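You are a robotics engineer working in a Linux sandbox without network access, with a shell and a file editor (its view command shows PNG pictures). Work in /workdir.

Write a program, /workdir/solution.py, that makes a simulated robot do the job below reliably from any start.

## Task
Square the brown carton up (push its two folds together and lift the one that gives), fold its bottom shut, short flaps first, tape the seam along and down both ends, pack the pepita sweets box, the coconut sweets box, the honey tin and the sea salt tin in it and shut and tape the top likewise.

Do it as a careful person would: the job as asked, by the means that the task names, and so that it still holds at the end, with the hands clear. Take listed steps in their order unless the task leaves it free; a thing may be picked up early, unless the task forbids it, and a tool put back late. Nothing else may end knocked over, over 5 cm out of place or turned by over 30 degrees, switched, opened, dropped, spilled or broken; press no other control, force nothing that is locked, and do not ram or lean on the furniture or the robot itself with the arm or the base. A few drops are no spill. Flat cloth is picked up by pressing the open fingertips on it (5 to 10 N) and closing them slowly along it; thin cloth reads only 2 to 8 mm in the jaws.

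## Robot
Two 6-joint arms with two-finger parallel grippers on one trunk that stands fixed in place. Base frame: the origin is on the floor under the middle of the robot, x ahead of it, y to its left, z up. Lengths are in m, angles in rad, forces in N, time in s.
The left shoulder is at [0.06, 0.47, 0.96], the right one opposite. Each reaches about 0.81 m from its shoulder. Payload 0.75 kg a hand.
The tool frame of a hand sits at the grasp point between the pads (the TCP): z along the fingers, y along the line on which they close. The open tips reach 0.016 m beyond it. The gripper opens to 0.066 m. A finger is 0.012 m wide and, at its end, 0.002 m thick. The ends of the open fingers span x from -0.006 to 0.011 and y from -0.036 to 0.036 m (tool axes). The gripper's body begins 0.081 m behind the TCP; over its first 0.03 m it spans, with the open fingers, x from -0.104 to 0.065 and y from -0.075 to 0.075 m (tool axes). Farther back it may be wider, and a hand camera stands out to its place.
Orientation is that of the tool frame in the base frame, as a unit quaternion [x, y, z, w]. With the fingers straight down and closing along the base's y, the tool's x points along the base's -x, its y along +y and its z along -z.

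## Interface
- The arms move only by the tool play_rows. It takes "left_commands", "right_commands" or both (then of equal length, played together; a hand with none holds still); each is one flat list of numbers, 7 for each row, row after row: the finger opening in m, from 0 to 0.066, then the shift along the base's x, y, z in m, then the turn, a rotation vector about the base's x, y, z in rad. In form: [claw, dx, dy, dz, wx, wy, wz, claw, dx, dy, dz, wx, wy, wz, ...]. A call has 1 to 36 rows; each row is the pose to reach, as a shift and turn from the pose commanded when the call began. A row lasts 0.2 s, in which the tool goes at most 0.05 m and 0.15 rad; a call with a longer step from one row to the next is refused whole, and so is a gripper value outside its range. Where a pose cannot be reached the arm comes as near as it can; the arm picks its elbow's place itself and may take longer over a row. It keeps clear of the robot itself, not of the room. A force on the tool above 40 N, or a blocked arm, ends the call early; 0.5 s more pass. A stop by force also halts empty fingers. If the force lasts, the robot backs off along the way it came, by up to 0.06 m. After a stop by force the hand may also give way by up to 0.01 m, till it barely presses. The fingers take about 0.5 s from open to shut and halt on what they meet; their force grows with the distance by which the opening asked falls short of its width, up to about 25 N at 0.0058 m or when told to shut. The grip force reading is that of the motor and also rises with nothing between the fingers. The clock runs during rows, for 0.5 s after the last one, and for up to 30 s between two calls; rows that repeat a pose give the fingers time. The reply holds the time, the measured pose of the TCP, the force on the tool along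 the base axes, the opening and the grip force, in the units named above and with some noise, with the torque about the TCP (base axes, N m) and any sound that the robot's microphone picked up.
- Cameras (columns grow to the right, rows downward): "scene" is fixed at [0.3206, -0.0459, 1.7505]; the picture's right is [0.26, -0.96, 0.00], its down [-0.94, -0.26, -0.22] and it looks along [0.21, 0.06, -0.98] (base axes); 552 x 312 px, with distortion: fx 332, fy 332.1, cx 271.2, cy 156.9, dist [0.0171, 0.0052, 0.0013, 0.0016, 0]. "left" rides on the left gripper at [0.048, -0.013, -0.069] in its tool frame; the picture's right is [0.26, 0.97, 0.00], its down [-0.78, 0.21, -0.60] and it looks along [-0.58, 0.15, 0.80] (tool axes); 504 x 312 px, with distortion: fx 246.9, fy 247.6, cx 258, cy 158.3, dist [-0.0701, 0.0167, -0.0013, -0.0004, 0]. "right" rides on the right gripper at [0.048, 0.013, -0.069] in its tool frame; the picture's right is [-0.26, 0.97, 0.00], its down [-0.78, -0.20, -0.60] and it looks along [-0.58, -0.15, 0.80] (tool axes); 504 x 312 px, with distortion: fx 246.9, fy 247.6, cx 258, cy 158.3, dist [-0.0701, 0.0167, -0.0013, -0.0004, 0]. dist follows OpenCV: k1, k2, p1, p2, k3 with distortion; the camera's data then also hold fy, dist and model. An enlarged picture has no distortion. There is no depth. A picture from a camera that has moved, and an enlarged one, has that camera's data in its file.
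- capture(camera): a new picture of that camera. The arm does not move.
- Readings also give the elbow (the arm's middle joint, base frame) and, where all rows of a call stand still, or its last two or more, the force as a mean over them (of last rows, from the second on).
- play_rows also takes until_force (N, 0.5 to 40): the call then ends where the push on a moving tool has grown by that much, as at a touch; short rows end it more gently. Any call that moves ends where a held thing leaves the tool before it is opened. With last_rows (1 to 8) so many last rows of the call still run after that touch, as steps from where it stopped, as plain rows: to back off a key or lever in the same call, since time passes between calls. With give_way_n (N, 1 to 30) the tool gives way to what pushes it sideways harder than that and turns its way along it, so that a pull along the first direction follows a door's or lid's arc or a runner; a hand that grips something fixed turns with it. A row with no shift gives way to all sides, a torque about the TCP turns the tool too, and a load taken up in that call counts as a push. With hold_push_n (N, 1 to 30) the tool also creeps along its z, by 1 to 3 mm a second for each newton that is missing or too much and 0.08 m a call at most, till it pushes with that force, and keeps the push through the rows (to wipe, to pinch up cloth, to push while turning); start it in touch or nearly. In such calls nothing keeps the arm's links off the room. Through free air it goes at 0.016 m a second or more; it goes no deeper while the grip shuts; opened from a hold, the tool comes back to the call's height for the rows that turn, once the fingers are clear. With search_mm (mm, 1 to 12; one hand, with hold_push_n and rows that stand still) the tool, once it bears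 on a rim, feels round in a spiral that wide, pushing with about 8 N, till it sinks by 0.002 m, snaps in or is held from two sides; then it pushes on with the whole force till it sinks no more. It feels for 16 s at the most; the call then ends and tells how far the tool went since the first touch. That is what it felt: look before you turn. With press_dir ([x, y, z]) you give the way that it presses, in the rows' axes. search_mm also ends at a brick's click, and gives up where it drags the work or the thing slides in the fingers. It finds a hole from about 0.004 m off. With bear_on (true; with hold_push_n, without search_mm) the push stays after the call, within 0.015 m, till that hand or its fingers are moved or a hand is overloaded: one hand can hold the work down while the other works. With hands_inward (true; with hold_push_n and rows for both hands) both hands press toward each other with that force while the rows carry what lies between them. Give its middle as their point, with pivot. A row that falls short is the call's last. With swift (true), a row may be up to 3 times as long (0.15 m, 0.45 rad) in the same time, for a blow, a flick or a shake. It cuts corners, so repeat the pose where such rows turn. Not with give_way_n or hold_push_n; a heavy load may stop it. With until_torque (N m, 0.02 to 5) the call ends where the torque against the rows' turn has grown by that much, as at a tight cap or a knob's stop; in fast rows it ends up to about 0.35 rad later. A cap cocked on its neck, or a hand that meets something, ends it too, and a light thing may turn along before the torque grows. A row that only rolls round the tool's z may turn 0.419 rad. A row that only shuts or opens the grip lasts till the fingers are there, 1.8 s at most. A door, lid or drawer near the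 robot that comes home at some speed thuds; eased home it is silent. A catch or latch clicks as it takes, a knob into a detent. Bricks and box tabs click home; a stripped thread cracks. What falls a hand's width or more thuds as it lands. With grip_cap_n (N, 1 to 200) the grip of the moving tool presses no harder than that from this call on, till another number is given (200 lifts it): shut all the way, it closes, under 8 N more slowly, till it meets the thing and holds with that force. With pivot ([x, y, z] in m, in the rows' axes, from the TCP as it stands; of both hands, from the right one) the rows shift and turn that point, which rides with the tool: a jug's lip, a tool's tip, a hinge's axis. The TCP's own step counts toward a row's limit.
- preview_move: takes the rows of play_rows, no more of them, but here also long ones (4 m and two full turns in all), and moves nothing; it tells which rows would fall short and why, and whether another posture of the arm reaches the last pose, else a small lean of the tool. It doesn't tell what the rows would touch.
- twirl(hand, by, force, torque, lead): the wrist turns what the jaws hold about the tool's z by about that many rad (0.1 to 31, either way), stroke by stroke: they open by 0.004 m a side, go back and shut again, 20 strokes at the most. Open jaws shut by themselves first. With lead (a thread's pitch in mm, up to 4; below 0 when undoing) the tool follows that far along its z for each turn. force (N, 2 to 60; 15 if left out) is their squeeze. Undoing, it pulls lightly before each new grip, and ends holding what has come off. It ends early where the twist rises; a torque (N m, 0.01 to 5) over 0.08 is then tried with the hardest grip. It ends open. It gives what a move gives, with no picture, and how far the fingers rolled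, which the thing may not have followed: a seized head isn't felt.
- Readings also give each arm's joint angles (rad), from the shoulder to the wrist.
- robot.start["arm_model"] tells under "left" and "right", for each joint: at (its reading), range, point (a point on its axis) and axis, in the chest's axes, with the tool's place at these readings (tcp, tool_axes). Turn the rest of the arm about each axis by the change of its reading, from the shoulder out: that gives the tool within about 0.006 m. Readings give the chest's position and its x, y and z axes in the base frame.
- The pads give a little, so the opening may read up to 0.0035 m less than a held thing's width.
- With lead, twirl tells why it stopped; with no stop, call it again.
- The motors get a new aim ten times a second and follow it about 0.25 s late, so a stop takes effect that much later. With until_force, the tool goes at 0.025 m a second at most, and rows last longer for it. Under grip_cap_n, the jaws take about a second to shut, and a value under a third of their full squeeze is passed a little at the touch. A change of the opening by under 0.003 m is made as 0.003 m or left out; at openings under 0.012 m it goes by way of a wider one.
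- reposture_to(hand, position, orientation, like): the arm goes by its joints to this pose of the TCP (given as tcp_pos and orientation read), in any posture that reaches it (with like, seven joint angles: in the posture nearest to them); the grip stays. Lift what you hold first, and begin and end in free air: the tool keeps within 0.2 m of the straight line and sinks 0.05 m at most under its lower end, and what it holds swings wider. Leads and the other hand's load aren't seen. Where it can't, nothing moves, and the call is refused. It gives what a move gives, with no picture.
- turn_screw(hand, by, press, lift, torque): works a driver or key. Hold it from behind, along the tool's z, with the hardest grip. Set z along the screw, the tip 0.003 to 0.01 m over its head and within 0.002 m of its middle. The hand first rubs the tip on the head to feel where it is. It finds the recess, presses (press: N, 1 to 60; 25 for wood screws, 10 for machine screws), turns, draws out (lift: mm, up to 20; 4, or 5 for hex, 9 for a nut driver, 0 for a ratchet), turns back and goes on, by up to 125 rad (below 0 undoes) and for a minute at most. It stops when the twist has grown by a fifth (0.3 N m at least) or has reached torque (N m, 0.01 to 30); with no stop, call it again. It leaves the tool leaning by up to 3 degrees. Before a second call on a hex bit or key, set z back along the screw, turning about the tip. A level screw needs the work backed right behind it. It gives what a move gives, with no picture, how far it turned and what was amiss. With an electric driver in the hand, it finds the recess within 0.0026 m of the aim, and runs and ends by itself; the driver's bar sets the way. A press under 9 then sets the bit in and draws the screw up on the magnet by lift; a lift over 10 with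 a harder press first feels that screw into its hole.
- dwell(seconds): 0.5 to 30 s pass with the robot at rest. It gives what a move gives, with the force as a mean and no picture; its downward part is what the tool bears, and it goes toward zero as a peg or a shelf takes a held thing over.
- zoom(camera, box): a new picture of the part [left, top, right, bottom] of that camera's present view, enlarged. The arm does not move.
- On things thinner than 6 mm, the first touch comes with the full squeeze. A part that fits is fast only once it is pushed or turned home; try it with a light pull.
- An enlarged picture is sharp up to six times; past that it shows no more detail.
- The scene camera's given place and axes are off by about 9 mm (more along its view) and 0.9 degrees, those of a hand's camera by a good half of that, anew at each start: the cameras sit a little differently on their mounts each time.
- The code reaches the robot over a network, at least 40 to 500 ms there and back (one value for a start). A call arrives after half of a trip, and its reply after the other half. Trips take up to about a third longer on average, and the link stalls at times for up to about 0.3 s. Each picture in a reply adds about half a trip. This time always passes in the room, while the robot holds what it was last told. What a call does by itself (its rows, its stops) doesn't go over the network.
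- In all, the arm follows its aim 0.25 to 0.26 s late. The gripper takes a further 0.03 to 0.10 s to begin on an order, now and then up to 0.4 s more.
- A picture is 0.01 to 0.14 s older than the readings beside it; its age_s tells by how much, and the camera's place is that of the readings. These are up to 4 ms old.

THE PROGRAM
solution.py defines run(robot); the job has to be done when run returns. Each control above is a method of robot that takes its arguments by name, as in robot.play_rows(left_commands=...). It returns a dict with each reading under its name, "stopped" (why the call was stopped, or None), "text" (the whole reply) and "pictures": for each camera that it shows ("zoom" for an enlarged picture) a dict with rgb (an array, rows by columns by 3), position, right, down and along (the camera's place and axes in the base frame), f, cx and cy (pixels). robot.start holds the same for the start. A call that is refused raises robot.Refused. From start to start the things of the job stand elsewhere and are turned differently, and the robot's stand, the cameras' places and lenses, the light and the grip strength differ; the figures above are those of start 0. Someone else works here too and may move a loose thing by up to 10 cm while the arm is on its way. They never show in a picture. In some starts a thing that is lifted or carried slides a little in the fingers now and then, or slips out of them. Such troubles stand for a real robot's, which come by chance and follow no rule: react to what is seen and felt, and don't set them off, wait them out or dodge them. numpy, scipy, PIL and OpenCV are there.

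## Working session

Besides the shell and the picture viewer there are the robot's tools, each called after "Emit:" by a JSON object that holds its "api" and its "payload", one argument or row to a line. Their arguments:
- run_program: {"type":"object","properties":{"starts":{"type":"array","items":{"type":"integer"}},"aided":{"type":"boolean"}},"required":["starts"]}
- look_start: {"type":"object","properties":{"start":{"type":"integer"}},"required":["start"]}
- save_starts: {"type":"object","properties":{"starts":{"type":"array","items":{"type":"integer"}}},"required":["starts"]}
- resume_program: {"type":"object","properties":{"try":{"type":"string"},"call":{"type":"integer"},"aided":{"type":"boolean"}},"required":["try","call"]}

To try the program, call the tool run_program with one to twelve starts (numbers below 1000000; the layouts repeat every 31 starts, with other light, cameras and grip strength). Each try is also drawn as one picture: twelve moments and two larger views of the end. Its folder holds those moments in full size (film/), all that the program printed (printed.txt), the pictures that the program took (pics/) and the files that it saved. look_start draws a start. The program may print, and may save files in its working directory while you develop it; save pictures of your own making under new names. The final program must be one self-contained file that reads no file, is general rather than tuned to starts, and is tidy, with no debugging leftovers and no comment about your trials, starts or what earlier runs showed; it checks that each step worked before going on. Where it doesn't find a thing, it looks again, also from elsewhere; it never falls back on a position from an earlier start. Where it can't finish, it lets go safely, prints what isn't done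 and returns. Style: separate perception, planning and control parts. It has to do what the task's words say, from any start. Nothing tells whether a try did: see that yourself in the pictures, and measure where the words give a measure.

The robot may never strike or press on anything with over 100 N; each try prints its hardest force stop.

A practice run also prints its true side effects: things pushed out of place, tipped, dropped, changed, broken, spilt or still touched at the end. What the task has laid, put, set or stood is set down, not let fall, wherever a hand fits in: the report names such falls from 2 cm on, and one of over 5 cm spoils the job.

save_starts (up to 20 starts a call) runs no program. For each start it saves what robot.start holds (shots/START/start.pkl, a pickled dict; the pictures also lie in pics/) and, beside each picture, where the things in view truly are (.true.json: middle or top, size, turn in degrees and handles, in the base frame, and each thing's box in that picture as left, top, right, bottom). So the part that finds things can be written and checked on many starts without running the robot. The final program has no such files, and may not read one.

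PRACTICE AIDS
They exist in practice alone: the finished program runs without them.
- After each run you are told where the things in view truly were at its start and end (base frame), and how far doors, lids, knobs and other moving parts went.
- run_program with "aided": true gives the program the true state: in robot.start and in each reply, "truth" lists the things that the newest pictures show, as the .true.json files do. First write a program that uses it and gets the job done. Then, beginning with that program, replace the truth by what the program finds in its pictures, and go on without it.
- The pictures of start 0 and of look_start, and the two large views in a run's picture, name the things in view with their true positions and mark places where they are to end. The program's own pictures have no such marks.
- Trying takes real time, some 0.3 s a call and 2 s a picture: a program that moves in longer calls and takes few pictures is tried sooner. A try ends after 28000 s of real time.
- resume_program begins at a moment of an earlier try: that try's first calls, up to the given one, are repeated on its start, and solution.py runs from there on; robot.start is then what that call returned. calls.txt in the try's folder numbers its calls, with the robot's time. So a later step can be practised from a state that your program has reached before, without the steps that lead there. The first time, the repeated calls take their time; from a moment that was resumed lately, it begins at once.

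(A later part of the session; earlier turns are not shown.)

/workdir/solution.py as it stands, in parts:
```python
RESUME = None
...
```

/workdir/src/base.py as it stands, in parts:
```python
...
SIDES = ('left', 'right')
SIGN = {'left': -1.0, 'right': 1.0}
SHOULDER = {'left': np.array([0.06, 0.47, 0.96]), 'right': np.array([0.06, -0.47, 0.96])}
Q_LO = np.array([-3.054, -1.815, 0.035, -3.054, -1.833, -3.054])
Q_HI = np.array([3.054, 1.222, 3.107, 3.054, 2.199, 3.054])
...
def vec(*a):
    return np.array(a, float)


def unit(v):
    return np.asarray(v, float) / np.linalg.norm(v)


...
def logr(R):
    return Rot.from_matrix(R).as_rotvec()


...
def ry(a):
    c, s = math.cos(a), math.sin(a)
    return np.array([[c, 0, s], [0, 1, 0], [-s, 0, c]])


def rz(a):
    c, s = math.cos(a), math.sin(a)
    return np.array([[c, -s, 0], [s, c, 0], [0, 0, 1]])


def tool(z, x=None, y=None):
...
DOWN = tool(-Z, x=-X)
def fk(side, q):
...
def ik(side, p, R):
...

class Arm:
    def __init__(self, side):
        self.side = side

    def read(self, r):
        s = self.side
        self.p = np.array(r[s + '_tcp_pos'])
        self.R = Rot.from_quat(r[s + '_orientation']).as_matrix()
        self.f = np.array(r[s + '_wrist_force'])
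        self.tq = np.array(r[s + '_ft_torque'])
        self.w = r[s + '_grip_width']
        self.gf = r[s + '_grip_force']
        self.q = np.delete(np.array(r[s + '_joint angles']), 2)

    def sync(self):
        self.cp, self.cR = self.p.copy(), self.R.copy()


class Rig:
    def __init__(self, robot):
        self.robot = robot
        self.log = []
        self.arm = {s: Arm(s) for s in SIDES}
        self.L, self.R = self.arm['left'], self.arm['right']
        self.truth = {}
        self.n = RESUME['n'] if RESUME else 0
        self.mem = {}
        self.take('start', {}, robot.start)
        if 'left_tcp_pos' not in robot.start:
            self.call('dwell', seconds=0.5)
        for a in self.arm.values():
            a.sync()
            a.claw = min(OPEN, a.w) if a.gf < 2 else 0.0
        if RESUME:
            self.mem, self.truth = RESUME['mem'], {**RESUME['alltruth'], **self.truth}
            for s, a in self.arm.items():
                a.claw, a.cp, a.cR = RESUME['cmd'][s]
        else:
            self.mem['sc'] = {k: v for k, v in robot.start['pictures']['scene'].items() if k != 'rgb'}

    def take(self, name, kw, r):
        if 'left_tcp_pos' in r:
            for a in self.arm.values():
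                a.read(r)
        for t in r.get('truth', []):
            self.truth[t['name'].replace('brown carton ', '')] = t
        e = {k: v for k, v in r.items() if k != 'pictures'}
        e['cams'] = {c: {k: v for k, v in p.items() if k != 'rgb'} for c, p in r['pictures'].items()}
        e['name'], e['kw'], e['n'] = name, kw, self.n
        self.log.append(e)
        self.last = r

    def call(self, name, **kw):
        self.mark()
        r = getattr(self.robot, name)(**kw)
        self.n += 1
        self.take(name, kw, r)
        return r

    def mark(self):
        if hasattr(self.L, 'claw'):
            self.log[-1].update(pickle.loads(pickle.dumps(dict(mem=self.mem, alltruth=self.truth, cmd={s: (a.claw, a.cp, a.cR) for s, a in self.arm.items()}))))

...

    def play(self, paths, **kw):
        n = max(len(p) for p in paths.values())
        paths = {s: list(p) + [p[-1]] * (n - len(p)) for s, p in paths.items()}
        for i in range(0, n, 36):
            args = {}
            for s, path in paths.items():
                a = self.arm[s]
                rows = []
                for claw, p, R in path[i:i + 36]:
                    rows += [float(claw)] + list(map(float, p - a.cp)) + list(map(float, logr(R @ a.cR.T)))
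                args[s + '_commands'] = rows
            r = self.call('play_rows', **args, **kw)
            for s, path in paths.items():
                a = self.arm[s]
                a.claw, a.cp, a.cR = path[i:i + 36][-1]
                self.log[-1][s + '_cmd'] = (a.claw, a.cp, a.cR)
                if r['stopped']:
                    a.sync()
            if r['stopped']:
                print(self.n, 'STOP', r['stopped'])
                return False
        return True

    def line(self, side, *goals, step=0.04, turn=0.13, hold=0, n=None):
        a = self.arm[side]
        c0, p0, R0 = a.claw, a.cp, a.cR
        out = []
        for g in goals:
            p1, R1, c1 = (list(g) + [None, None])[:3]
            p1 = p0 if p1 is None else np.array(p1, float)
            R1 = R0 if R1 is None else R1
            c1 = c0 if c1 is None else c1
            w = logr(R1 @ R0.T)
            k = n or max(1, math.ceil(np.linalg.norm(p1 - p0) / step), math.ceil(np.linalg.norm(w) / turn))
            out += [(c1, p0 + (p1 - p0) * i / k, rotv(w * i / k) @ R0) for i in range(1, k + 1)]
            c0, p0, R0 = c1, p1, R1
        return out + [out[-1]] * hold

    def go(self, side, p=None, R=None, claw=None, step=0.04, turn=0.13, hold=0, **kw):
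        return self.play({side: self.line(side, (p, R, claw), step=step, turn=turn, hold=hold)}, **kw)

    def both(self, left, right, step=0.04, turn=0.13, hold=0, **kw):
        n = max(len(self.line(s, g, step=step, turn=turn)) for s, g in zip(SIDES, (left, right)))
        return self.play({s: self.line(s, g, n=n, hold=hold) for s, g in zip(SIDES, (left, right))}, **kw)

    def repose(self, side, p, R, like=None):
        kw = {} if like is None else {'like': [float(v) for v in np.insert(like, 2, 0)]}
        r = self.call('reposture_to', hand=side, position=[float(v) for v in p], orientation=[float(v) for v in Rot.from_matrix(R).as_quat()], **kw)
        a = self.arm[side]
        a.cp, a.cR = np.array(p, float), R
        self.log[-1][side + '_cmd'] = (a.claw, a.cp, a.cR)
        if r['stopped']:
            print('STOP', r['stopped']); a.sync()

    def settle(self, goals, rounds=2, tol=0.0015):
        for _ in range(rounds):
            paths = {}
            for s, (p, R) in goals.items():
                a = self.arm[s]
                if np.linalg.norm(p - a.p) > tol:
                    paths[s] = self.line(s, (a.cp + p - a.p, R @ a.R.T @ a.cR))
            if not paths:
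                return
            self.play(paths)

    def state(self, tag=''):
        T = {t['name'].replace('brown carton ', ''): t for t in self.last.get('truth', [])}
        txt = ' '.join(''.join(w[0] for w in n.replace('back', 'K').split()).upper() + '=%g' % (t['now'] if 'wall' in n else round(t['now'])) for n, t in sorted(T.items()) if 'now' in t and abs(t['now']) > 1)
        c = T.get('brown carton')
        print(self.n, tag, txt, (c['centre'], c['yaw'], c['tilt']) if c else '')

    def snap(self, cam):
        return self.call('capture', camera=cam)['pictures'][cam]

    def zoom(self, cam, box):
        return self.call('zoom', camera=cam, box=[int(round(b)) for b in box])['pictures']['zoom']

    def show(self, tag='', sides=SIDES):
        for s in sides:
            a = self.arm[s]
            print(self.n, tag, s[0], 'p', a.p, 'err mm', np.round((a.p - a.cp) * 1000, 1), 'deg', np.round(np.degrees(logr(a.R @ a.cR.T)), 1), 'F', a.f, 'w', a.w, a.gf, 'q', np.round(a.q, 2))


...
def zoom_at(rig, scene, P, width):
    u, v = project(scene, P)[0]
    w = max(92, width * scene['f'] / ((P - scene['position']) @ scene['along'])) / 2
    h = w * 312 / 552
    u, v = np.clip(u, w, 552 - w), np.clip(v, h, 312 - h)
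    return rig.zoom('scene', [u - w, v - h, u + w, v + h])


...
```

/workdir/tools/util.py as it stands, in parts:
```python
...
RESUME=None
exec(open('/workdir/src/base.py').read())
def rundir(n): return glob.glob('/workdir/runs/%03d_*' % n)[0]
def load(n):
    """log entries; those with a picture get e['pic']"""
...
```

```bash
cd /workdir; cat > /tmp/k.py <<'E'
exec(open('tools/util.py').read())
def chain(side,q):
    s=SIGN[side]; R0=rz(s*q[0]); R1=R0@ry(q[1]); e=SHOULDER[side]+R1@vec(0.0595,0,0.3); R2=R1@ry(q[2]); w=e+R2[:,2]*0.3
    R3=R2@rz(s*q[3]); R=R3@ry(q[4])@rz(s*q[5])
    return np.array([SHOULDER[side]]*2+[e,w,w,w]),np.array([s*Z,R0[:,1],R0[:,1],s*R2[:,2],R3[:,1],s*R[:,2]]),w+R[:,2]*0.1998,R
def grav(side,q):
    P,A,p,R=chain(side,q)
    ms=[(0.8,(P[1]*0.3+P[2]*0.7),2),(0.75,(P[2]*0.4+P[3]*0.6),3),(0.8,p+R@vec(-0.018,0,-0.105),6)]
    t=np.zeros(6)
    for m,c,k in ms:
        t[:k]+=(np.cross(c-P[:k],-Z*9.81*m)*A[:k]).sum(1)
    return t
for d in sorted(glob.glob('runs/012_*')):
  log=pickle.load(open(d+'/log.pkl','rb'))
  for s in SIDES:
    rows=[];q0=None;h=np.zeros(6);W=vec(5,9,9,5,5,6)*1e-3
    for e in log[2:]:
        if e['name']=='dwell': continue
        q=np.delete(e[s+'_joint angles'],2)
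        qc=min(ik(s,*e['cmd'][s][1:]),key=lambda v:np.abs(v-q).sum())
        if q0 is not None:
            h=np.clip(h+(qc-q0)/W,-1,1)
            rows.append((grav(s,q),h,(q-qc)*1000))
        q0=qc
    G,H,E=map(np.array,zip(*rows))
    out=''
    for j in range(6):
        A=np.c_[G[:,j],-H[:,j]]
        x=np.linalg.lstsq(A,E[:,j],rcond=None)[0]
        out+=' | %5.2f %4.1f m%4.1f s%3.1f'%(x[0],x[1],(E[:,j]-A@x).mean(),(E[:,j]-A@x).std())
    print(d[-6:],s[0],out)
# stiffness
for n in (6,7):
  log=load(n)
  for s in SIDES:
    rows=[]
    for e in log[4:]:
        if e['name']!='play_rows': continue
        q=np.delete(e[s+'_joint angles'],2)
        qc=min(ik(s,*e['cmd'][s][1:]),key=lambda v:np.abs(v-q).sum())
        P,A,p,R=chain(s,q)
        t=(np.cross(p-P,e[s+'_wrist_force'])*A).sum(1)+A@e[s+'_ft_torque']
        rows.append((t,(q-qc)*1000))
    T,E=map(np.array,zip(*rows))
    print(n,s,' '.join('%.1f(%.2f,%.2f)'%(np.polyfit(T[:,j],E[:,j],1)[0],np.corrcoef(T[:,j],E[:,j])[0,1],T[:,j].std()) for j in range(6)))
E
python3 /tmp/k.py
```

```text
start3 l  |  0.00  5.6 m-0.8 s2.6 |  2.41 10.7 m-0.1 s4.5 |  3.15  5.9 m 0.6 s7.0 | 12.44  4.0 m 0.0 s3.1 |  6.33  2.6 m-0.0 s3.5 | 12.15  6.0 m-1.5 s4.3
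start3 r  |  0.00  6.1 m 0.4 s3.7 |  2.63 10.5 m-0.1 s4.7 |  2.83  7.4 m 0.1 s6.6 | 12.34  2.3 m 0.1 s4.7 |  7.26  1.9 m 0.8 s4.9 | -5.35  4.4 m-1.1 s5.3
start9 l  |  0.00  4.6 m 0.3 s2.2 |  2.58 10.6 m-0.0 s2.4 |  2.76  6.4 m 0.2 s4.2 | 13.12  4.1 m 0.0 s3.2 |  8.43  2.2 m-0.4 s2.5 |  5.46  6.3 m-0.8 s3.8
start9 r  |  0.00  3.4 m-0.4 s2.5 |  2.70  9.2 m-0.0 s3.3 |  2.79  8.4 m 0.1 s5.7 | 11.94  2.4 m 0.3 s3.9 |  7.22  3.2 m-0.2 s4.4 |  8.38  4.2 m-0.7 s4.5
6 left 0.3(0.02,0.47) -0.0(-0.09,3.02) -2.3(-0.65,0.63) 19.9(0.73,0.16) -7.9(-0.76,0.55) 19.7(0.29,0.10)
6 right 14.8(0.99,2.40) -0.4(-0.05,1.00) 11.0(0.75,0.69) 13.2(0.96,1.24) 5.8(0.61,0.63) 53.8(0.85,0.19)
7 left 7.7(0.89,1.00) -2.0(-0.75,0.74) 0.6(0.09,0.38) 10.7(0.72,0.17) 7.8(0.62,0.23) 30.9(0.84,0.06)
7 right 14.6(1.00,2.86) 9.4(0.78,0.80) 10.4(0.84,0.56) 14.9(0.99,0.99) -4.5(-0.45,0.32) 38.0(0.72,0.16)
```

```bash
cd /workdir; python3 - <<'E'
s=open('src/base.py').read()
a=s.index('class Arm:'); b=s.index('class Rig:')
s=s[:a]+'''def chain(side, q):
    s = SIGN[side]
    R0 = rz(s * q[0]); R2 = R0 @ ry(q[1] + q[2]); R3 = R2 @ rz(s * q[3])
    p, R, e, w = fk(side, q)
    return np.array([SHOULDER[side]] * 2 + [e, w, w, w]), np.array([s * Z, R0[:, 1], R0[:, 1], s * R2[:, 2], R3[:, 1], s * R[:, 2]]), p, R


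SAG = vec(14, 2.6, 2.85, 12.4, 7.3, 10) * 1e-3
DRAG = vec(5, 10.3, 7, 3.2, 2.5, 5) * 1e-3


def sag(side, q, load=None):
    P, A, p, R = chain(side, q)
    ms = [(0.8, P[1] * 0.3 + P[2] * 0.7, 2), (0.75, P[2] * 0.4 + P[3] * 0.6, 3), (0.8, p + R @ vec(-0.018, 0, -0.105), 6)]
    if load:
        ms.append((load[0], p + R @ load[1], 6))
    t = np.zeros(6)
    for m, c, k in ms:
        t[:k] += (np.cross(c - P[:k], -Z * 9.81 * m) * A[:k]).sum(1)
    return t * SAG


class Arm:
    def __init__(self, side):
        self.side = side
        self.h = np.zeros(6)
        self.bias = np.zeros(6)
        self.load = None

    def read(self, r):
        s = self.side
        self.p = np.array(r[s + '_tcp_pos'])
        self.R = Rot.from_quat(r[s + '_orientation']).as_matrix()
        self.f = np.array(r[s + '_wrist_force'])
        self.tq = np.array(r[s + '_ft_torque'])
        self.w = r[s + '_grip_width']
        self.gf = r[s + '_grip_force']
        self.q = np.delete(np.array(r[s + '_joint angles']), 2)

    def sync(self):
        self.cp, self.cR = self.p.copy(), self.R.copy()
        self.gp, self.gR, self.gq = self.p.copy(), self.R.copy(), self.q.copy()

    def solve(self, p, R):
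        qs = ik(self.side, p, R)
        if not qs:
            raise ValueError('%s out of reach %s' % (self.side, p))
        q = min(qs, key=lambda v: np.abs(v - self.gq).sum())
        if (q < Q_LO + 0.02).any() or (q > Q_HI - 0.02).any() or np.abs(q - self.gq).max() > 1.2:
            raise ValueError('%s joint limit %s from %s' % (self.side, q, self.gq))
        return q

    def aim(self, p, R):
        q = self.solve(p, R)
        self.h = np.clip(self.h + (q - self.gq) / 0.003, -1, 1)
        self.bias = self.bias * math.exp(-np.abs(q - self.gq).max() / 0.15)
        self.gp, self.gR, self.gq = p, R, q
        return fk(self.side, q - sag(self.side, q, self.load) + DRAG * self.h + self.bias)[:2]

    STATE = ('claw', 'cp', 'cR', 'gp', 'gR', 'gq', 'h', 'bias', 'load')


'''+s[b:]
s=s.replace("a.claw, a.cp, a.cR = RESUME['cmd'][s]","a.__dict__.update(zip(Arm.STATE, RESUME['cmd'][s]))")
s=s.replace("cmd={s: (a.claw, a.cp, a.cR) for","cmd={s: tuple(getattr(a, k) for k in Arm.STATE) for")
s=s.replace('''        self.mark()
        r = getattr''','''        if name != 'play_rows':
            self.mark()
        r = getattr''')
a=s.index('    def play('); b=s.index('    def line(')
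s=s[:a]+'''    def play(self, paths, **kw):
        n = max(len(p) for p in paths.values())
        paths = {s: list(p) + [p[-1]] * (n - len(p)) for s, p in paths.items()}
        for i in range(0, n, 36):
            self.mark()
            args = {}
            for s, path in paths.items():
                a = self.arm[s]
                rows = []
                for claw, p, R in path[i:i + 36]:
                    p, R = a.aim(p, R)
                    rows += [float(claw)] + list(map(float, p - a.cp)) + list(map(float, logr(R @ a.cR.T)))
                args[s + '_commands'] = rows
                a.claw, a.cp, a.cR = claw, p, R
            r = self.call('play_rows', **args, **kw)
            if r['stopped']:
                for s in paths:
                    self.arm[s].sync()
                print(self.n, 'STOP', r['stopped'])
                return False
        return True

'''+s[b:]
s=s.replace("c0, p0, R0 = a.claw, a.cp, a.cR","c0, p0, R0 = a.claw, a.gp, a.gR").replace("step=0.04, turn=0.13","step=0.03, turn=0.105")
a=s.index('    def repose('); b=s.index('    def state(')
s=s[:a]+'''    def repose(self, side, p, R, like=None):
        a = self.arm[side]
        like = a.q if like is None else like
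        q = min([v for v in ik(side, p, R) if (v > Q_LO).all() and (v < Q_HI).all()], key=lambda v: np.abs(v - like).sum())
        h = np.sign(q - a.q)
        cp, cR = fk(side, q - sag(side, q, a.load) + DRAG * h)[:2]
        r = self.call('reposture_to', hand=side, position=[float(v) for v in cp], orientation=[float(v) for v in Rot.from_matrix(cR).as_quat()], like=[float(v) for v in np.insert(q, 2, 0)])
        a.cp, a.cR, a.gp, a.gR, a.gq, a.h, a.bias = cp, cR, np.array(p, float), R, q, h, np.zeros(6)
        if r['stopped']:
            print('STOP', r['stopped']); a.sync()

    def settle(self, *sides, rounds=2, tol=0.0015):
        for _ in range(rounds):
            paths = {}
            for s in sides:
                a = self.arm[s]
                if np.linalg.norm(a.gp - a.p) > tol:
                    e = a.gq - a.solve(a.p, a.R)
                    a.bias = a.bias + np.clip(e, -0.03, 0.03) * 0.8
                    a.h = np.clip(a.h + e / 0.004, -1, 1)
                    paths[s] = [(a.claw, a.gp, a.gR)]
            if not paths:
                return
            self.play(paths)

    def touch(self, side, d, force=4.0, step=0.003, most=0.04):
        a = self.arm[side]
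        f0 = a.f.copy()
        for i in range(int(most / step)):
            self.go(side, a.gp + d * step)
            if (f0 - a.f) @ d > force:
                return a.p.copy()
        print('no touch')
        return a.p.copy()

'''+s[b:]
s=s.replace("np.round((a.p - a.cp) * 1000, 1)","np.round((a.p - a.gp) * 1000, 1)").replace("logr(a.R @ a.cR.T)), 1)","logr(a.R @ a.gR.T)), 1)")
open('src/base.py','w').write(s)
E
cat > exp/e4.py <<'E'

def frame(rig):
    t = rig.truth['brown carton']
    c = np.array(t['centre']); c[2] = 0.73
    return c, rz(math.radians(t['yaw'] + 90))

def main(rig):
    sc = rig.mem['sc']
    for s in SIDES: rig.repose(s, rig.arm[s].p + Z * 0.01, DOWN)
    c, C = frame(rig)
    RL = C @ tool(vec(0.0, -0.64, -0.77), x=-X)
    RR = C @ tool(vec(0.0, 0.6, -0.8), x=-X)
    pl = c + C @ vec(-0.03, 0.12, 0.025); pr = c + C @ vec(-0.03, -0.258, 0.025)
    rig.both((pl + Z * 0.1, RL, 0.0), (pr + Z * 0.1, RR, 0.0))
    rig.both((pl,), (pr,)); rig.show()
    pl = rig.touch('left', -Z); pr0 = rig.touch('right', -Z); rig.show()
    rig.go('left', pl + Z * 0.002); rig.settle('left', tol=0.0007)
    for h in (0.007, 0.005):
        pr = pr0 + Z * h
        rig.go('right', pr); rig.settle('right', tol=0.0007); rig.show()
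        for i in range(9):
            rig.go('right', rig.R.gp + C @ Y * 0.008 + Z * (pr[2] - rig.R.p[2]) * 0.5)
            if rig.R.f[1] < -27 or (rig.R.p - pr)[1] > 0.04: break
        print(h, rig.L.f, rig.L.p, rig.R.f, rig.R.p, end=' '); rig.state()
        rig.zoom('right', [200, 70, 320, 144]); rig.zoom('left', [200, 70, 320, 144])
        rig.go('right', rig.R.gp + Z * 0.025, step=0.004, hold=5); print(rig.R.f, rig.R.p, end=' '); rig.state()
        rig.zoom('right', [200, 70, 320, 144])
        if rig.truth['left wall']['now'] > 3: break
        rig.go('right', rig.R.gp - Z * 0.025, step=0.01)
        rig.go('right', pr)
    zoom_at(rig, sc, c, 0.7); rig.state()
E
tools/mk exp/e4.py
```

```text
(no output)
```

Emit:
{"api": "run_program", "payload": {
  "starts": [3],
  "aided": true
}}

```text
start 3: the program ran to its end; ended at 32 s after 38 calls; force stops 0; side effects: pc carton is still touched; pc carton right is still touched; pc carton back is still touched; picture: runs/013_start3/film.png
truly, at the start (base frame, m): brown carton middle [0.478, -0.071, 0.732], turned -83.0 degrees; pepita sweets box middle [0.519, 0.236, 0.753], turned 77.0 degrees; brown carton inside top [0.434, -0.077, 0.803], turned -83.0 degrees; coconut sweets box middle [0.63, 0.325, 0.758], turned 85.0 degrees; honey tin middle [0.614, 0.221, 0.759], turned 81.0 degrees; sea salt tin middle [0.535, 0.339, 0.759], turned 81.0 degrees; brown carton front bottom flap middle [0.392, -0.082, 0.732], turned to 0.0 degrees (shut 90.0, open 0.0); brown carton back bottom flap middle [0.409, -0.221, 0.741], turned to 0.0 degrees (shut 90.0, open 0.0); brown carton left bottom flap middle [0.392, -0.052, 0.738], turned to 0.0 degrees (shut 90.0, open 0.0); brown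 carton back wall middle [0.495, -0.21, 0.741], turned to 178.0 degrees (shut 90.0, open 0.0); brown carton left wall middle [0.474, -0.041, 0.738], turned to 2.0 degrees (shut 90.0, open 0.0); brown carton left top flap middle [0.556, -0.031, 0.738], turned to 0.0 degrees (shut 90.0, open 0.0); brown carton front top flap middle [0.564, -0.061, 0.732], turned to 0.0 degrees (shut 90.0, open 0.0); brown carton back top flap middle [0.581, -0.2, 0.741], turned to 0.0 degrees (shut 90.0, open 0.0); parts board middle [0.574, 0.278, 0.734], turned 81.0 degrees; red tape gun middle [0.572, -0.459, 0.759], turned 6.0 degrees
truly, at the end (base frame, m): brown carton middle [0.492, -0.044, 0.732], turned -86.0 degrees; pepita sweets box middle [0.519, 0.236, 0.753], turned 77.0 degrees; brown carton inside top [0.447, -0.047, 0.803], turned -86.0 degrees; coconut sweets box middle [0.63, 0.325, 0.758], turned 85.0 degrees; honey tin middle [0.614, 0.221, 0.759], turned 81.0 degrees; sea salt tin middle [0.535, 0.339, 0.759], turned 81.0 degrees; brown carton left wall middle [0.489, -0.013, 0.748], turned to 10.5 degrees (shut 90.0, open 0.0); brown carton right wall middle [0.505, -0.213, 0.745], turned to 10.5 degrees (shut 90.0, open 0.0); brown carton left bottom flap middle [0.407, -0.019, 0.748], turned to 0.0 degrees (shut 90.0, open 0.0); brown carton right bottom flap middle [0.422, -0.219, 0.745], turned to -0.0 degrees (shut 90.0, open 0.0); brown carton back wall middle [0.502, -0.181, 0.761], turned to 169.5 degrees (shut 90.0, open 0.0); brown carton front bottom flap middle [0.406, -0.051, 0.732], turned to 0.0 degrees (shut 90.0, open 0.0); brown carton back bottom flap middle [0.416, -0.188, 0.761], turned to 0.0 degrees (shut 90.0, open 0.0); brown carton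 left top flap middle [0.572, -0.006, 0.748], turned to 0.0 degrees (shut 90.0, open 0.0); brown carton back top flap middle [0.588, -0.175, 0.761], turned to 0.0 degrees (shut 90.0, open 0.0); brown carton front top flap middle [0.578, -0.038, 0.732], turned to 0.0 degrees (shut 90.0, open 0.0)
truly, parts that move: brown carton front bottom flap turns from 90 (shut) to 0 (open) degrees: 0 at the start, 0 to 0 on the way, 0 at the end; brown carton back bottom flap turns from 90 (shut) to 0 (open) degrees: 0 at the start, 0 to 0 on the way, 0 at the end; brown carton left bottom flap turns from 90 (shut) to 0 (open) degrees: 0 at the start, 0 to 0 on the way, 0 at the end; brown carton back wall turns from 90 (shut) to 0 (open) degrees: 178 at the start, 169.5 to 178 on the way, 169.5 at the end; brown carton left wall turns from 90 (shut) to 0 (open) degrees: 2 at the start, 2 to 10.5 on the way, 10.5 at the end; brown carton left top flap turns from 90 (shut) to 0 (open) degrees: 0 at the start, 0 to 0 on the way, 0 at the end; brown carton front top flap turns from 90 (shut) to 0 (open) degrees: 0 at the start, 0 to 0 on the way, 0 at the end; brown carton back top flap turns from 90 (shut) to 0 (open) degrees: 0 at the start, 0 to 0 on the way, 0 at the end
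4  l p [0.4333 0.0436 0.7566] err mm [-0.3 -0.8  1.6] deg [ 0.  -0.2 -0.1] F [-1.8  1.3  0.4] w 0.0 25.8 q [ 0.7   0.8   1.57  1.14  0.5  -0.14]
4  r p [ 0.4811 -0.3314  0.7569] err mm [ 1.4 -0.7  1.9] deg [ 0.2 -0.1 -0. ] F [-1.7 -0.1  0.1] w 0.0 26.1 q [ 0.04  0.72  1.72  0.83  0.95 -0.66]
18  l p [0.4341 0.0422 0.7395] err mm [ 0.5 -2.2  5.5] deg [-0.3 -0.5 -0.2] F [-3.8  3.9  4.6] w 0.0 25.7 q [ 0.7   0.85  1.55  1.2   0.49 -0.22]
18  r p [ 0.4815 -0.3321  0.7389] err mm [ 1.8 -1.4  4.9] deg [ 0.4 -0.2 -0.2] F [-6.1 -1.9 10.6] w 0.0 26.0 q [ 0.04  0.77  1.71  0.86  0.92 -0.71]
24  l p [0.4332 0.0417 0.7422] err mm [-0.7 -0.9  0.6] deg [ 0.   0.1 -0.1] F [ 0.1 -0.7 -1.5] w 0.0 25.9 q [ 0.7   0.84  1.55  1.17  0.5  -0.18]
24  r p [ 0.4832 -0.3321  0.7474] err mm [1.7 0.  1.5] deg [ 0.3 -0.7  0.1] F [-1.   0.  -0.5] w 0.0 25.9 q [ 0.04  0.75  1.71  0.84  0.94 -0.69]
0.007 [ 0.4 10.4 -0.2] [0.4499 0.0586 0.7422] [ -0.5 -13.8   1.6] [ 0.4899 -0.2971  0.7466] 33  KW=178 LW=2 ([0.492, -0.045, 0.732], -85.0, 0)
[  3.2 -11.7  -1.2] [ 0.4864 -0.2936  0.7679] 36  KW=169.5 LW=10.5 ([0.492, -0.044, 0.732], -86.0, 0)
38  KW=169.5 LW=10.5 ([0.492, -0.044, 0.732], -86.0, 0)
```

```bash
cd /workdir; tools/last 4 0.8
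```

```text
runs/013_start3
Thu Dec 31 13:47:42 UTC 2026
```

View /tmp/a.png

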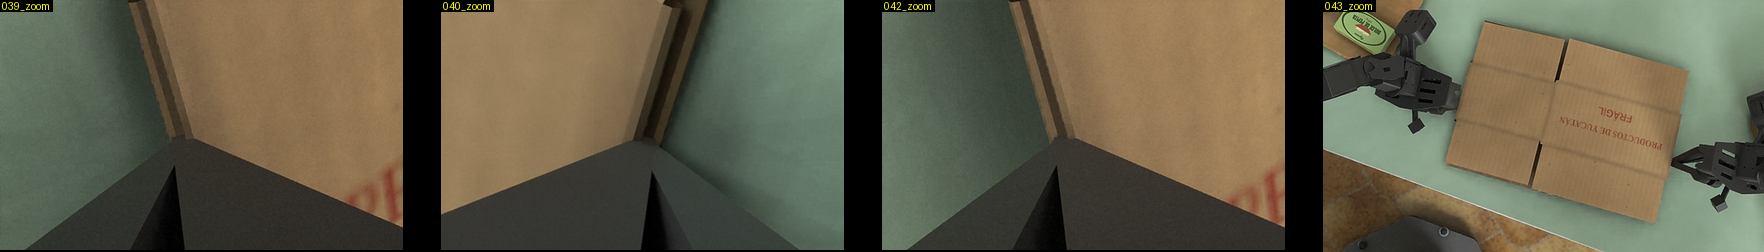

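```bash
cd /workdir
cat > exp/e7.py <<'E'

def frame(rig):
    t = rig.truth['brown carton']
    c = np.array(t['centre']); c[2] = 0.73
    return c, rz(math.radians(t['yaw'] + 90))

def main(rig):
    sc = rig.mem['sc']
    c, C = frame(rig)
    t0 = math.radians(10.5)
    o = rig.R.gp - C @ vec(0, -math.cos(t0), math.sin(t0)) * 0.14 - C @ Y * 0.03
    RR = rig.R.gR
    def at(a, press):
        t = math.radians(a)
        e = vec(0, -math.cos(t), math.sin(t)) * 0.14
        d = unit(vec(0, 0.2, 0) - e)
        rig.go('right', o + C @ (e + d * press), step=0.012)
        print(rig.L.f, rig.R.f, np.round(C.T @ (rig.R.p - rig.R.gp) * 1000), end=' '); rig.state(a)
    for a in (20, 35, 50, 65, 80, 88): at(a, 0.02 if a == 20 else 0.005)
    zoom_at(rig, sc, c, 0.7); rig.snap('left')
    for a in (75, 60, 45, 30): at(a, 0)
    zoom_at(rig, sc, c, 0.7); rig.snap('right')
    rig.call('dwell', seconds=5); rig.state()
E
tools/mk exp/e7.py 13:38
```

```text
(no output)
```

Emit:
{"api": "resume_program", "payload": {
  "try": "013_start3",
  "call": 38,
  "aided": true
}}

```text
start 3: the program ran to its end; ended at 51 s after 15 calls; force stops 0; side effects: pc carton right is still touched; pc carton back is still touched; pc carton left is still touched; picture: runs/014_start3/film.png
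truly, at the start (base frame, m): brown carton middle [0.478, -0.071, 0.732], turned -83.0 degrees; pepita sweets box middle [0.519, 0.236, 0.753], turned 77.0 degrees; brown carton inside top [0.434, -0.077, 0.803], turned -83.0 degrees; coconut sweets box middle [0.63, 0.325, 0.758], turned 85.0 degrees; honey tin middle [0.614, 0.221, 0.759], turned 81.0 degrees; sea salt tin middle [0.535, 0.339, 0.759], turned 81.0 degrees; brown carton front bottom flap middle [0.392, -0.082, 0.732], turned to 0.0 degrees (shut 90.0, open 0.0); brown carton back bottom flap middle [0.409, -0.221, 0.741], turned to 0.0 degrees (shut 90.0, open 0.0); brown carton left bottom flap middle [0.392, -0.052, 0.738], turned to 0.0 degrees (shut 90.0, open 0.0); brown carton back wall middle [0.495, -0.21, 0.741], turned to 178.0 degrees (shut 90.0, open 0.0); brown carton left wall middle [0.474, -0.041, 0.738], turned to 2.0 degrees (shut 90.0, open 0.0); brown carton left top flap middle [0.556, -0.031, 0.738], turned to 0.0 degrees (shut 90.0, open 0.0); brown carton front top flap middle [0.564, -0.061, 0.732], turned to 0.0 degrees (shut 90.0, open 0.0); brown carton back top flap middle [0.581, -0.2, 0.741], turned to 0.0 degrees (shut 90.0, open 0.0); parts board middle [0.574, 0.278, 0.734], turned 81.0 degrees; red tape gun middle [0.572, -0.459, 0.759], turned 6.0 degrees
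truly, at the end (base frame, m): brown carton middle [0.482, -0.056, 0.733], turned -84.0 degrees; pepita sweets box middle [0.519, 0.236, 0.753], turned 77.0 degrees; brown carton inside top [0.438, -0.061, 0.805], turned -84.0 degrees; coconut sweets box middle [0.63, 0.325, 0.758], turned 85.0 degrees; honey tin middle [0.614, 0.221, 0.759], turned 81.0 degrees; sea salt tin middle [0.535, 0.339, 0.759], turned 81.0 degrees; brown carton left wall middle [0.478, -0.014, 0.775], turned to 33.3 degrees (shut 90.0, open 0.0); brown carton right wall middle [0.498, -0.216, 0.77], turned to 33.3 degrees (shut 90.0, open 0.0); brown carton left bottom flap middle [0.396, -0.022, 0.775], turned to -0.0 degrees (shut 90.0, open 0.0); brown carton right bottom flap middle [0.416, -0.223, 0.77], turned to -0.0 degrees (shut 90.0, open 0.0); brown carton back wall middle [0.494, -0.173, 0.812], turned to 146.7 degrees (shut 90.0, open 0.0); brown carton front bottom flap middle [0.396, -0.065, 0.733], turned to 0.4 degrees (shut 90.0, open 0.0); brown carton back bottom flap middle [0.408, -0.182, 0.812], turned to -0.0 degrees (shut 90.0, open 0.0); brown carton left top flap middle [0.56, -0.006, 0.775], turned to 0.0 degrees (shut 90.0, open 0.0); brown carton back top flap middle [0.58, -0.165, 0.812], turned to 0.0 degrees (shut 90.0, open 0.0); brown carton front top flap middle [0.568, -0.048, 0.733], turned to -0.0 degrees (shut 90.0, open 0.0)
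truly, parts that move: brown carton front bottom flap turns from 90 (shut) to 0 (open) degrees: 0 at the start, 0 to 0.4 on the way, 0.4 at the end; brown carton back bottom flap turns from 90 (shut) to 0 (open) degrees: 0 at the start, 0 to 0 on the way, -0 at the end; brown carton left bottom flap turns from 90 (shut) to 0 (open) degrees: 0 at the start, 0 to 0 on the way, -0 at the end; brown carton back wall turns from 90 (shut) to 0 (open) degrees: 178 at the start, 88.4 to 178 on the way, 146.7 at the end; brown carton left wall turns from 90 (shut) to 0 (open) degrees: 2 at the start, 2 to 91.6 on the way, 33.3 at the end; brown carton left top flap turns from 90 (shut) to 0 (open) degrees: 0 at the start, 0 to 0 on the way, 0 at the end; brown carton front top flap turns from 90 (shut) to 0 (open) degrees: 0 at the start, 0 to 0 on the way, -0 at the end; brown carton back top flap turns from 90 (shut) to 0 (open) degrees: 0 at the start, 0 to 0 on the way, 0 at the end
[ 0.5  7.6 -1.5] [ 2.3 -8.5 -0.7] [ 10. -28.  -2.] 39 20 KW=169.1 LW=10.9 ([0.491, -0.044, 0.737], -86.0, 3)
[ 1.2  8.  -1. ] [ 1.  -7.8  0.4] [  8. -23.  -2.] 40 35 KW=169.1 LW=10.9 ([0.49, -0.044, 0.747], -86.0, 9)
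[-0.1  3.8 -1.9] [ 0.4 -3.9 -0.1] [  6. -15.  -0.] 41 50 KW=131.8 LW=48.2 ([0.488, -0.049, 0.733], -86.0, 1)
[-0.5  5.  -1.5] [ 0.4 -3.7  1.7] [  7. -11.   3.] 42 65 KW=112.3 LW=67.7 ([0.485, -0.052, 0.733], -85.0, 0)
[ 0.8  2.8 -1.3] [-1.  -3.6  2.3] [ 5. -6.  4.] 43 80 KW=94.3 LW=85.7 ([0.483, -0.055, 0.733], -85.0, 1)
[ 0.2  4.3 -2.1] [-2.3 -6.3  3.2] [  8. -11.   3.] 44 88 KW=88.4 LW=91.6 ([0.485, -0.055, 0.733], -84.0, 1)
[-1.1  2.9 -1.8] [ 3.2 -0.8  1.8] [ 2. -1.  3.] 47 75 KW=97.8 LW=82.2 RW=82.2 ([0.481, -0.058, 0.733], -85.0, 1)
[-0.1  2.1 -0.9] [ 1.9 -1.1  1.6] [ 4. -2.  6.] 48 60 KW=112.3 LW=67.7 RW=67.7 ([0.481, -0.058, 0.733], -85.0, 1)
[-0.2  4.1 -0.3] [ 1.6 -3.7  5.3] [ 6. -8.  5.] 49 45 KW=129.8 LW=50.2 RW=50.2 ([0.482, -0.057, 0.733], -84.0, 1)
[ 0.6  3.1 -0.1] [ 2.9 -5.4  4.7] [  7. -12.   5.] 50 30 KW=146 LW=34 RW=34 ([0.482, -0.056, 0.733], -84.0, 0)
53  KW=146.7 LW=33.3 RW=33.3 ([0.482, -0.056, 0.733], -84.0, 1)
```

```bash
cd /workdir; tools/last 4 0.8; head -3 runs/014*/calls.txt; tail -3 runs/014*/calls.txt
```

```text
runs/014_start3
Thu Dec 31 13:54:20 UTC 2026
1 0.8 s reposture_to
2 1.6 s reposture_to
3 4.4 s play_rows
51 45.4 s zoom
52 45.5 s capture
53 51.2 s dwell
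```

View /tmp/a.png

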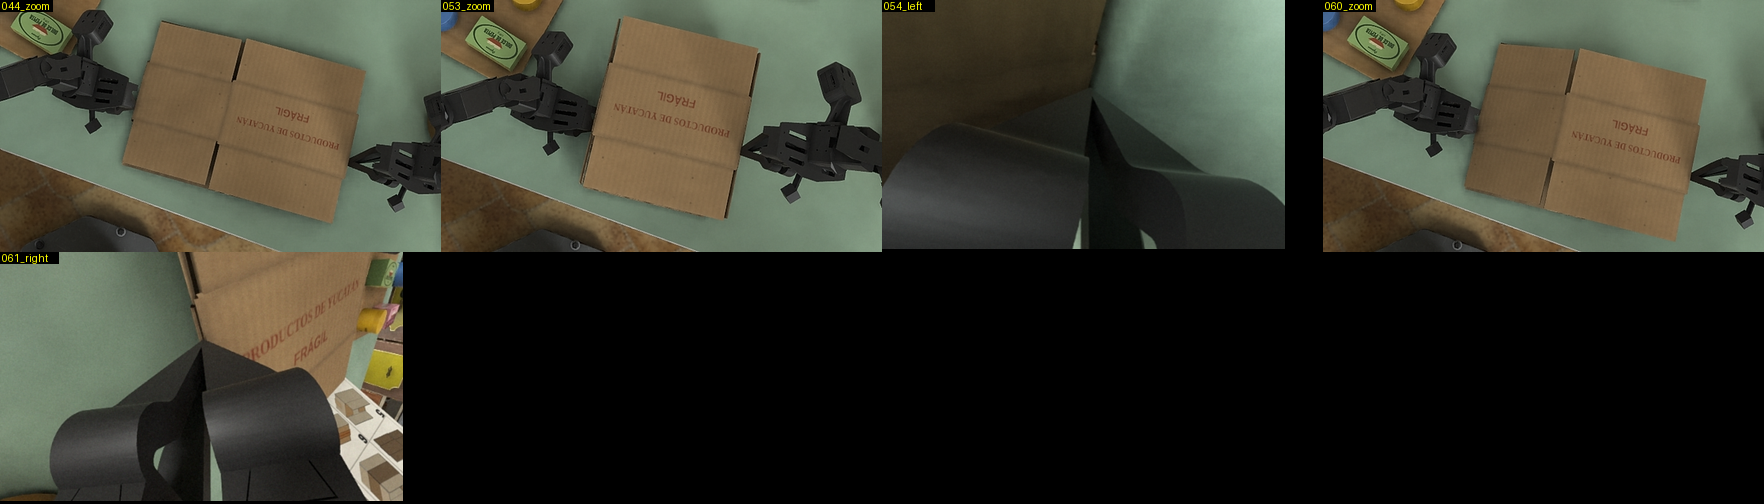

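```bash
cd /workdir; cat > exp/e7.py <<'E'

def frame(rig):
    t = rig.truth['brown carton']
    c = np.array(t['centre']); c[2] = 0.73
    return c, rz(math.radians(t['yaw'] + 90))

def main(rig):
    sc = rig.mem['sc']
    c, C = frame(rig)
    for i in range(3):
        rig.go('right', rig.R.gp + C @ vec(0, -0.02, 0.012), step=0.01); rig.state()
    rig.call('dwell', seconds=3); rig.state()
    rig.go('left', rig.L.gp + vec(0, 0.05, 0.1)); rig.state()
    rig.call('dwell', seconds=10); rig.state()
    zoom_at(rig, sc, c, 0.7); rig.snap('right'); rig.state()
    # press the back bottom flap down
    t = rig.truth['back bottom flap']
    pv = np.array(t['pivot'])
    rig.go('right', rig.R.gp + Z * 0.03)
    c, C = frame(rig)
    rig.go('right', pv + C @ vec(-0.05, -0.03, 0.04), C @ DOWN)
    for d in (0.0, -0.01, -0.02, -0.03):
        rig.go('right', pv + C @ vec(-0.05, -0.03, 0.018 + d), step=0.01); print(rig.R.f, end=''); rig.state(d)
        rig.go('right', pv + C @ vec(-0.05, -0.03, 0.035), step=0.015); rig.state()
    zoom_at(rig, sc, c, 0.7)
E
tools/mk exp/e7.py 14:44
```

```text
(no output)
```

Emit:
{"api": "resume_program", "payload": {
  "try": "014_start3",
  "call": 44,
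  "aided": true
}}

```text
start 3: the program ran to its end; ended at 72 s after 19 calls; force stops 0; side effects: none; picture: runs/015_start3/film.png
truly, at the start (base frame, m): brown carton middle [0.478, -0.071, 0.732], turned -83.0 degrees; pepita sweets box middle [0.519, 0.236, 0.753], turned 77.0 degrees; brown carton inside top [0.434, -0.077, 0.803], turned -83.0 degrees; coconut sweets box middle [0.63, 0.325, 0.758], turned 85.0 degrees; honey tin middle [0.614, 0.221, 0.759], turned 81.0 degrees; sea salt tin middle [0.535, 0.339, 0.759], turned 81.0 degrees; brown carton front bottom flap middle [0.392, -0.082, 0.732], turned to 0.0 degrees (shut 90.0, open 0.0); brown carton back bottom flap middle [0.409, -0.221, 0.741], turned to 0.0 degrees (shut 90.0, open 0.0); brown carton left bottom flap middle [0.392, -0.052, 0.738], turned to 0.0 degrees (shut 90.0, open 0.0); brown carton back wall middle [0.495, -0.21, 0.741], turned to 178.0 degrees (shut 90.0, open 0.0); brown carton left wall middle [0.474, -0.041, 0.738], turned to 2.0 degrees (shut 90.0, open 0.0); brown carton left top flap middle [0.556, -0.031, 0.738], turned to 0.0 degrees (shut 90.0, open 0.0); brown carton front top flap middle [0.564, -0.061, 0.732], turned to 0.0 degrees (shut 90.0, open 0.0); brown carton back top flap middle [0.581, -0.2, 0.741], turned to 0.0 degrees (shut 90.0, open 0.0); parts board middle [0.574, 0.278, 0.734], turned 81.0 degrees; red tape gun middle [0.572, -0.459, 0.759], turned 6.0 degrees
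truly, at the end (base frame, m): brown carton middle [0.484, -0.06, 0.732], turned -89.0 degrees; pepita sweets box middle [0.519, 0.236, 0.753], turned 77.0 degrees; brown carton inside top [0.44, -0.06, 0.803], turned -89.0 degrees; coconut sweets box middle [0.63, 0.325, 0.758], turned 85.0 degrees; honey tin middle [0.614, 0.221, 0.759], turned 81.0 degrees; sea salt tin middle [0.535, 0.339, 0.759], turned 81.0 degrees; brown carton back bottom flap middle [0.401, -0.19, 0.791], turned to 0.2 degrees (shut 90.0, open 0.0); brown carton right bottom flap middle [0.405, -0.226, 0.76], turned to -0.0 degrees (shut 90.0, open 0.0); brown carton back wall middle [0.487, -0.188, 0.791], turned to 156.7 degrees (shut 90.0, open 0.0); brown carton left wall middle [0.484, -0.023, 0.763], turned to 23.3 degrees (shut 90.0, open 0.0); brown carton left bottom flap middle [0.401, -0.025, 0.763], turned to -0.0 degrees (shut 90.0, open 0.0); brown carton left top flap middle [0.566, -0.021, 0.763], turned to 0.0 degrees (shut 90.0, open 0.0); brown carton back top flap middle [0.573, -0.186, 0.791], turned to 0.0 degrees (shut 90.0, open 0.0); brown carton front bottom flap middle [0.398, -0.061, 0.732], turned to 0.5 degrees (shut 90.0, open 0.0); brown carton front top flap middle [0.571, -0.058, 0.732], turned to 1.2 degrees (shut 90.0, open 0.0); parts board middle [0.574, 0.278, 0.734], turned 81.0 degrees
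truly, parts that move: brown carton front bottom flap turns from 90 (shut) to 0 (open) degrees: 0 at the start, 0 to 0.5 on the way, 0.5 at the end; brown carton back bottom flap turns from 90 (shut) to 0 (open) degrees: 0 at the start, 0 to 0.2 on the way, 0.2 at the end; brown carton left bottom flap turns from 90 (shut) to 0 (open) degrees: 0 at the start, 0 to 0 on the way, -0 at the end; brown carton back wall turns from 90 (shut) to 0 (open) degrees: 178 at the start, 88.4 to 178 on the way, 156.7 at the end; brown carton left wall turns from 90 (shut) to 0 (open) degrees: 2 at the start, 2 to 91.6 on the way, 23.3 at the end; brown carton left top flap turns from 90 (shut) to 0 (open) degrees: 0 at the start, 0 to 0 on the way, 0 at the end; brown carton front top flap turns from 90 (shut) to 0 (open) degrees: 0 at the start, 0 to 1.2 on the way, 1.2 at the end; brown carton back top flap turns from 90 (shut) to 0 (open) degrees: 0 at the start, 0 to 0 on the way, 0 at the end
45  KW=93.8 LW=86.2 RW=86.2 ([0.479, -0.059, 0.737], -86.0, 2)
46  KW=106.2 LW=73.8 RW=73.8 ([0.479, -0.059, 0.744], -85.0, 6)
47  KW=143 FTF=1 LW=37 RW=37 ([0.478, -0.066, 0.732], -85.0, 0)
48  KW=143 FTF=1 LW=37 RW=37 ([0.478, -0.066, 0.732], -85.0, 0)
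49  KW=143 FTF=1 LW=37 RW=37 ([0.478, -0.066, 0.732], -85.0, 0)
50  KW=143 FTF=1 LW=37 RW=37 ([0.478, -0.066, 0.732], -85.0, 0)
52  KW=143 FTF=1 LW=37 RW=37 ([0.478, -0.066, 0.732], -85.0, 0)
[-0.1 -0.1  0.3]55 0.0 KW=143 FTF=1 LW=37 RW=37 ([0.478, -0.066, 0.732], -85.0, 0)
56  KW=143 FTF=1 LW=37 RW=37 ([0.478, -0.066, 0.732], -85.0, 0)
[-0.5 -0.2  1.6]57 -0.01 KW=147.5 FTF=1 LW=32.5 RW=32.5 ([0.48, -0.064, 0.732], -86.0, 0)
58  KW=147.6 FTF=1 LW=32.4 RW=32.4 ([0.48, -0.064, 0.732], -86.0, 0)
[1.2 0.2 1.1]59 -0.02 KW=152.2 FTF=1 LW=27.8 RW=27.8 ([0.482, -0.061, 0.732], -88.0, 0)
60  KW=152.4 FTF=1 LW=27.6 RW=27.6 ([0.482, -0.061, 0.732], -88.0, 0)
[ 0.  -0.1  1.6]61 -0.03 KW=156.7 FTF=1 LW=23.3 RW=23.3 ([0.484, -0.059, 0.732], -89.0, 0)
62  KW=156.7 FTF=1 LW=23.3 RW=23.3 ([0.484, -0.06, 0.732], -89.0, 0)
```

```bash
cd /workdir; tools/last 4 0.8 3
```

```text
runs/015_start3
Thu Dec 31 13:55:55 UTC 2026
```

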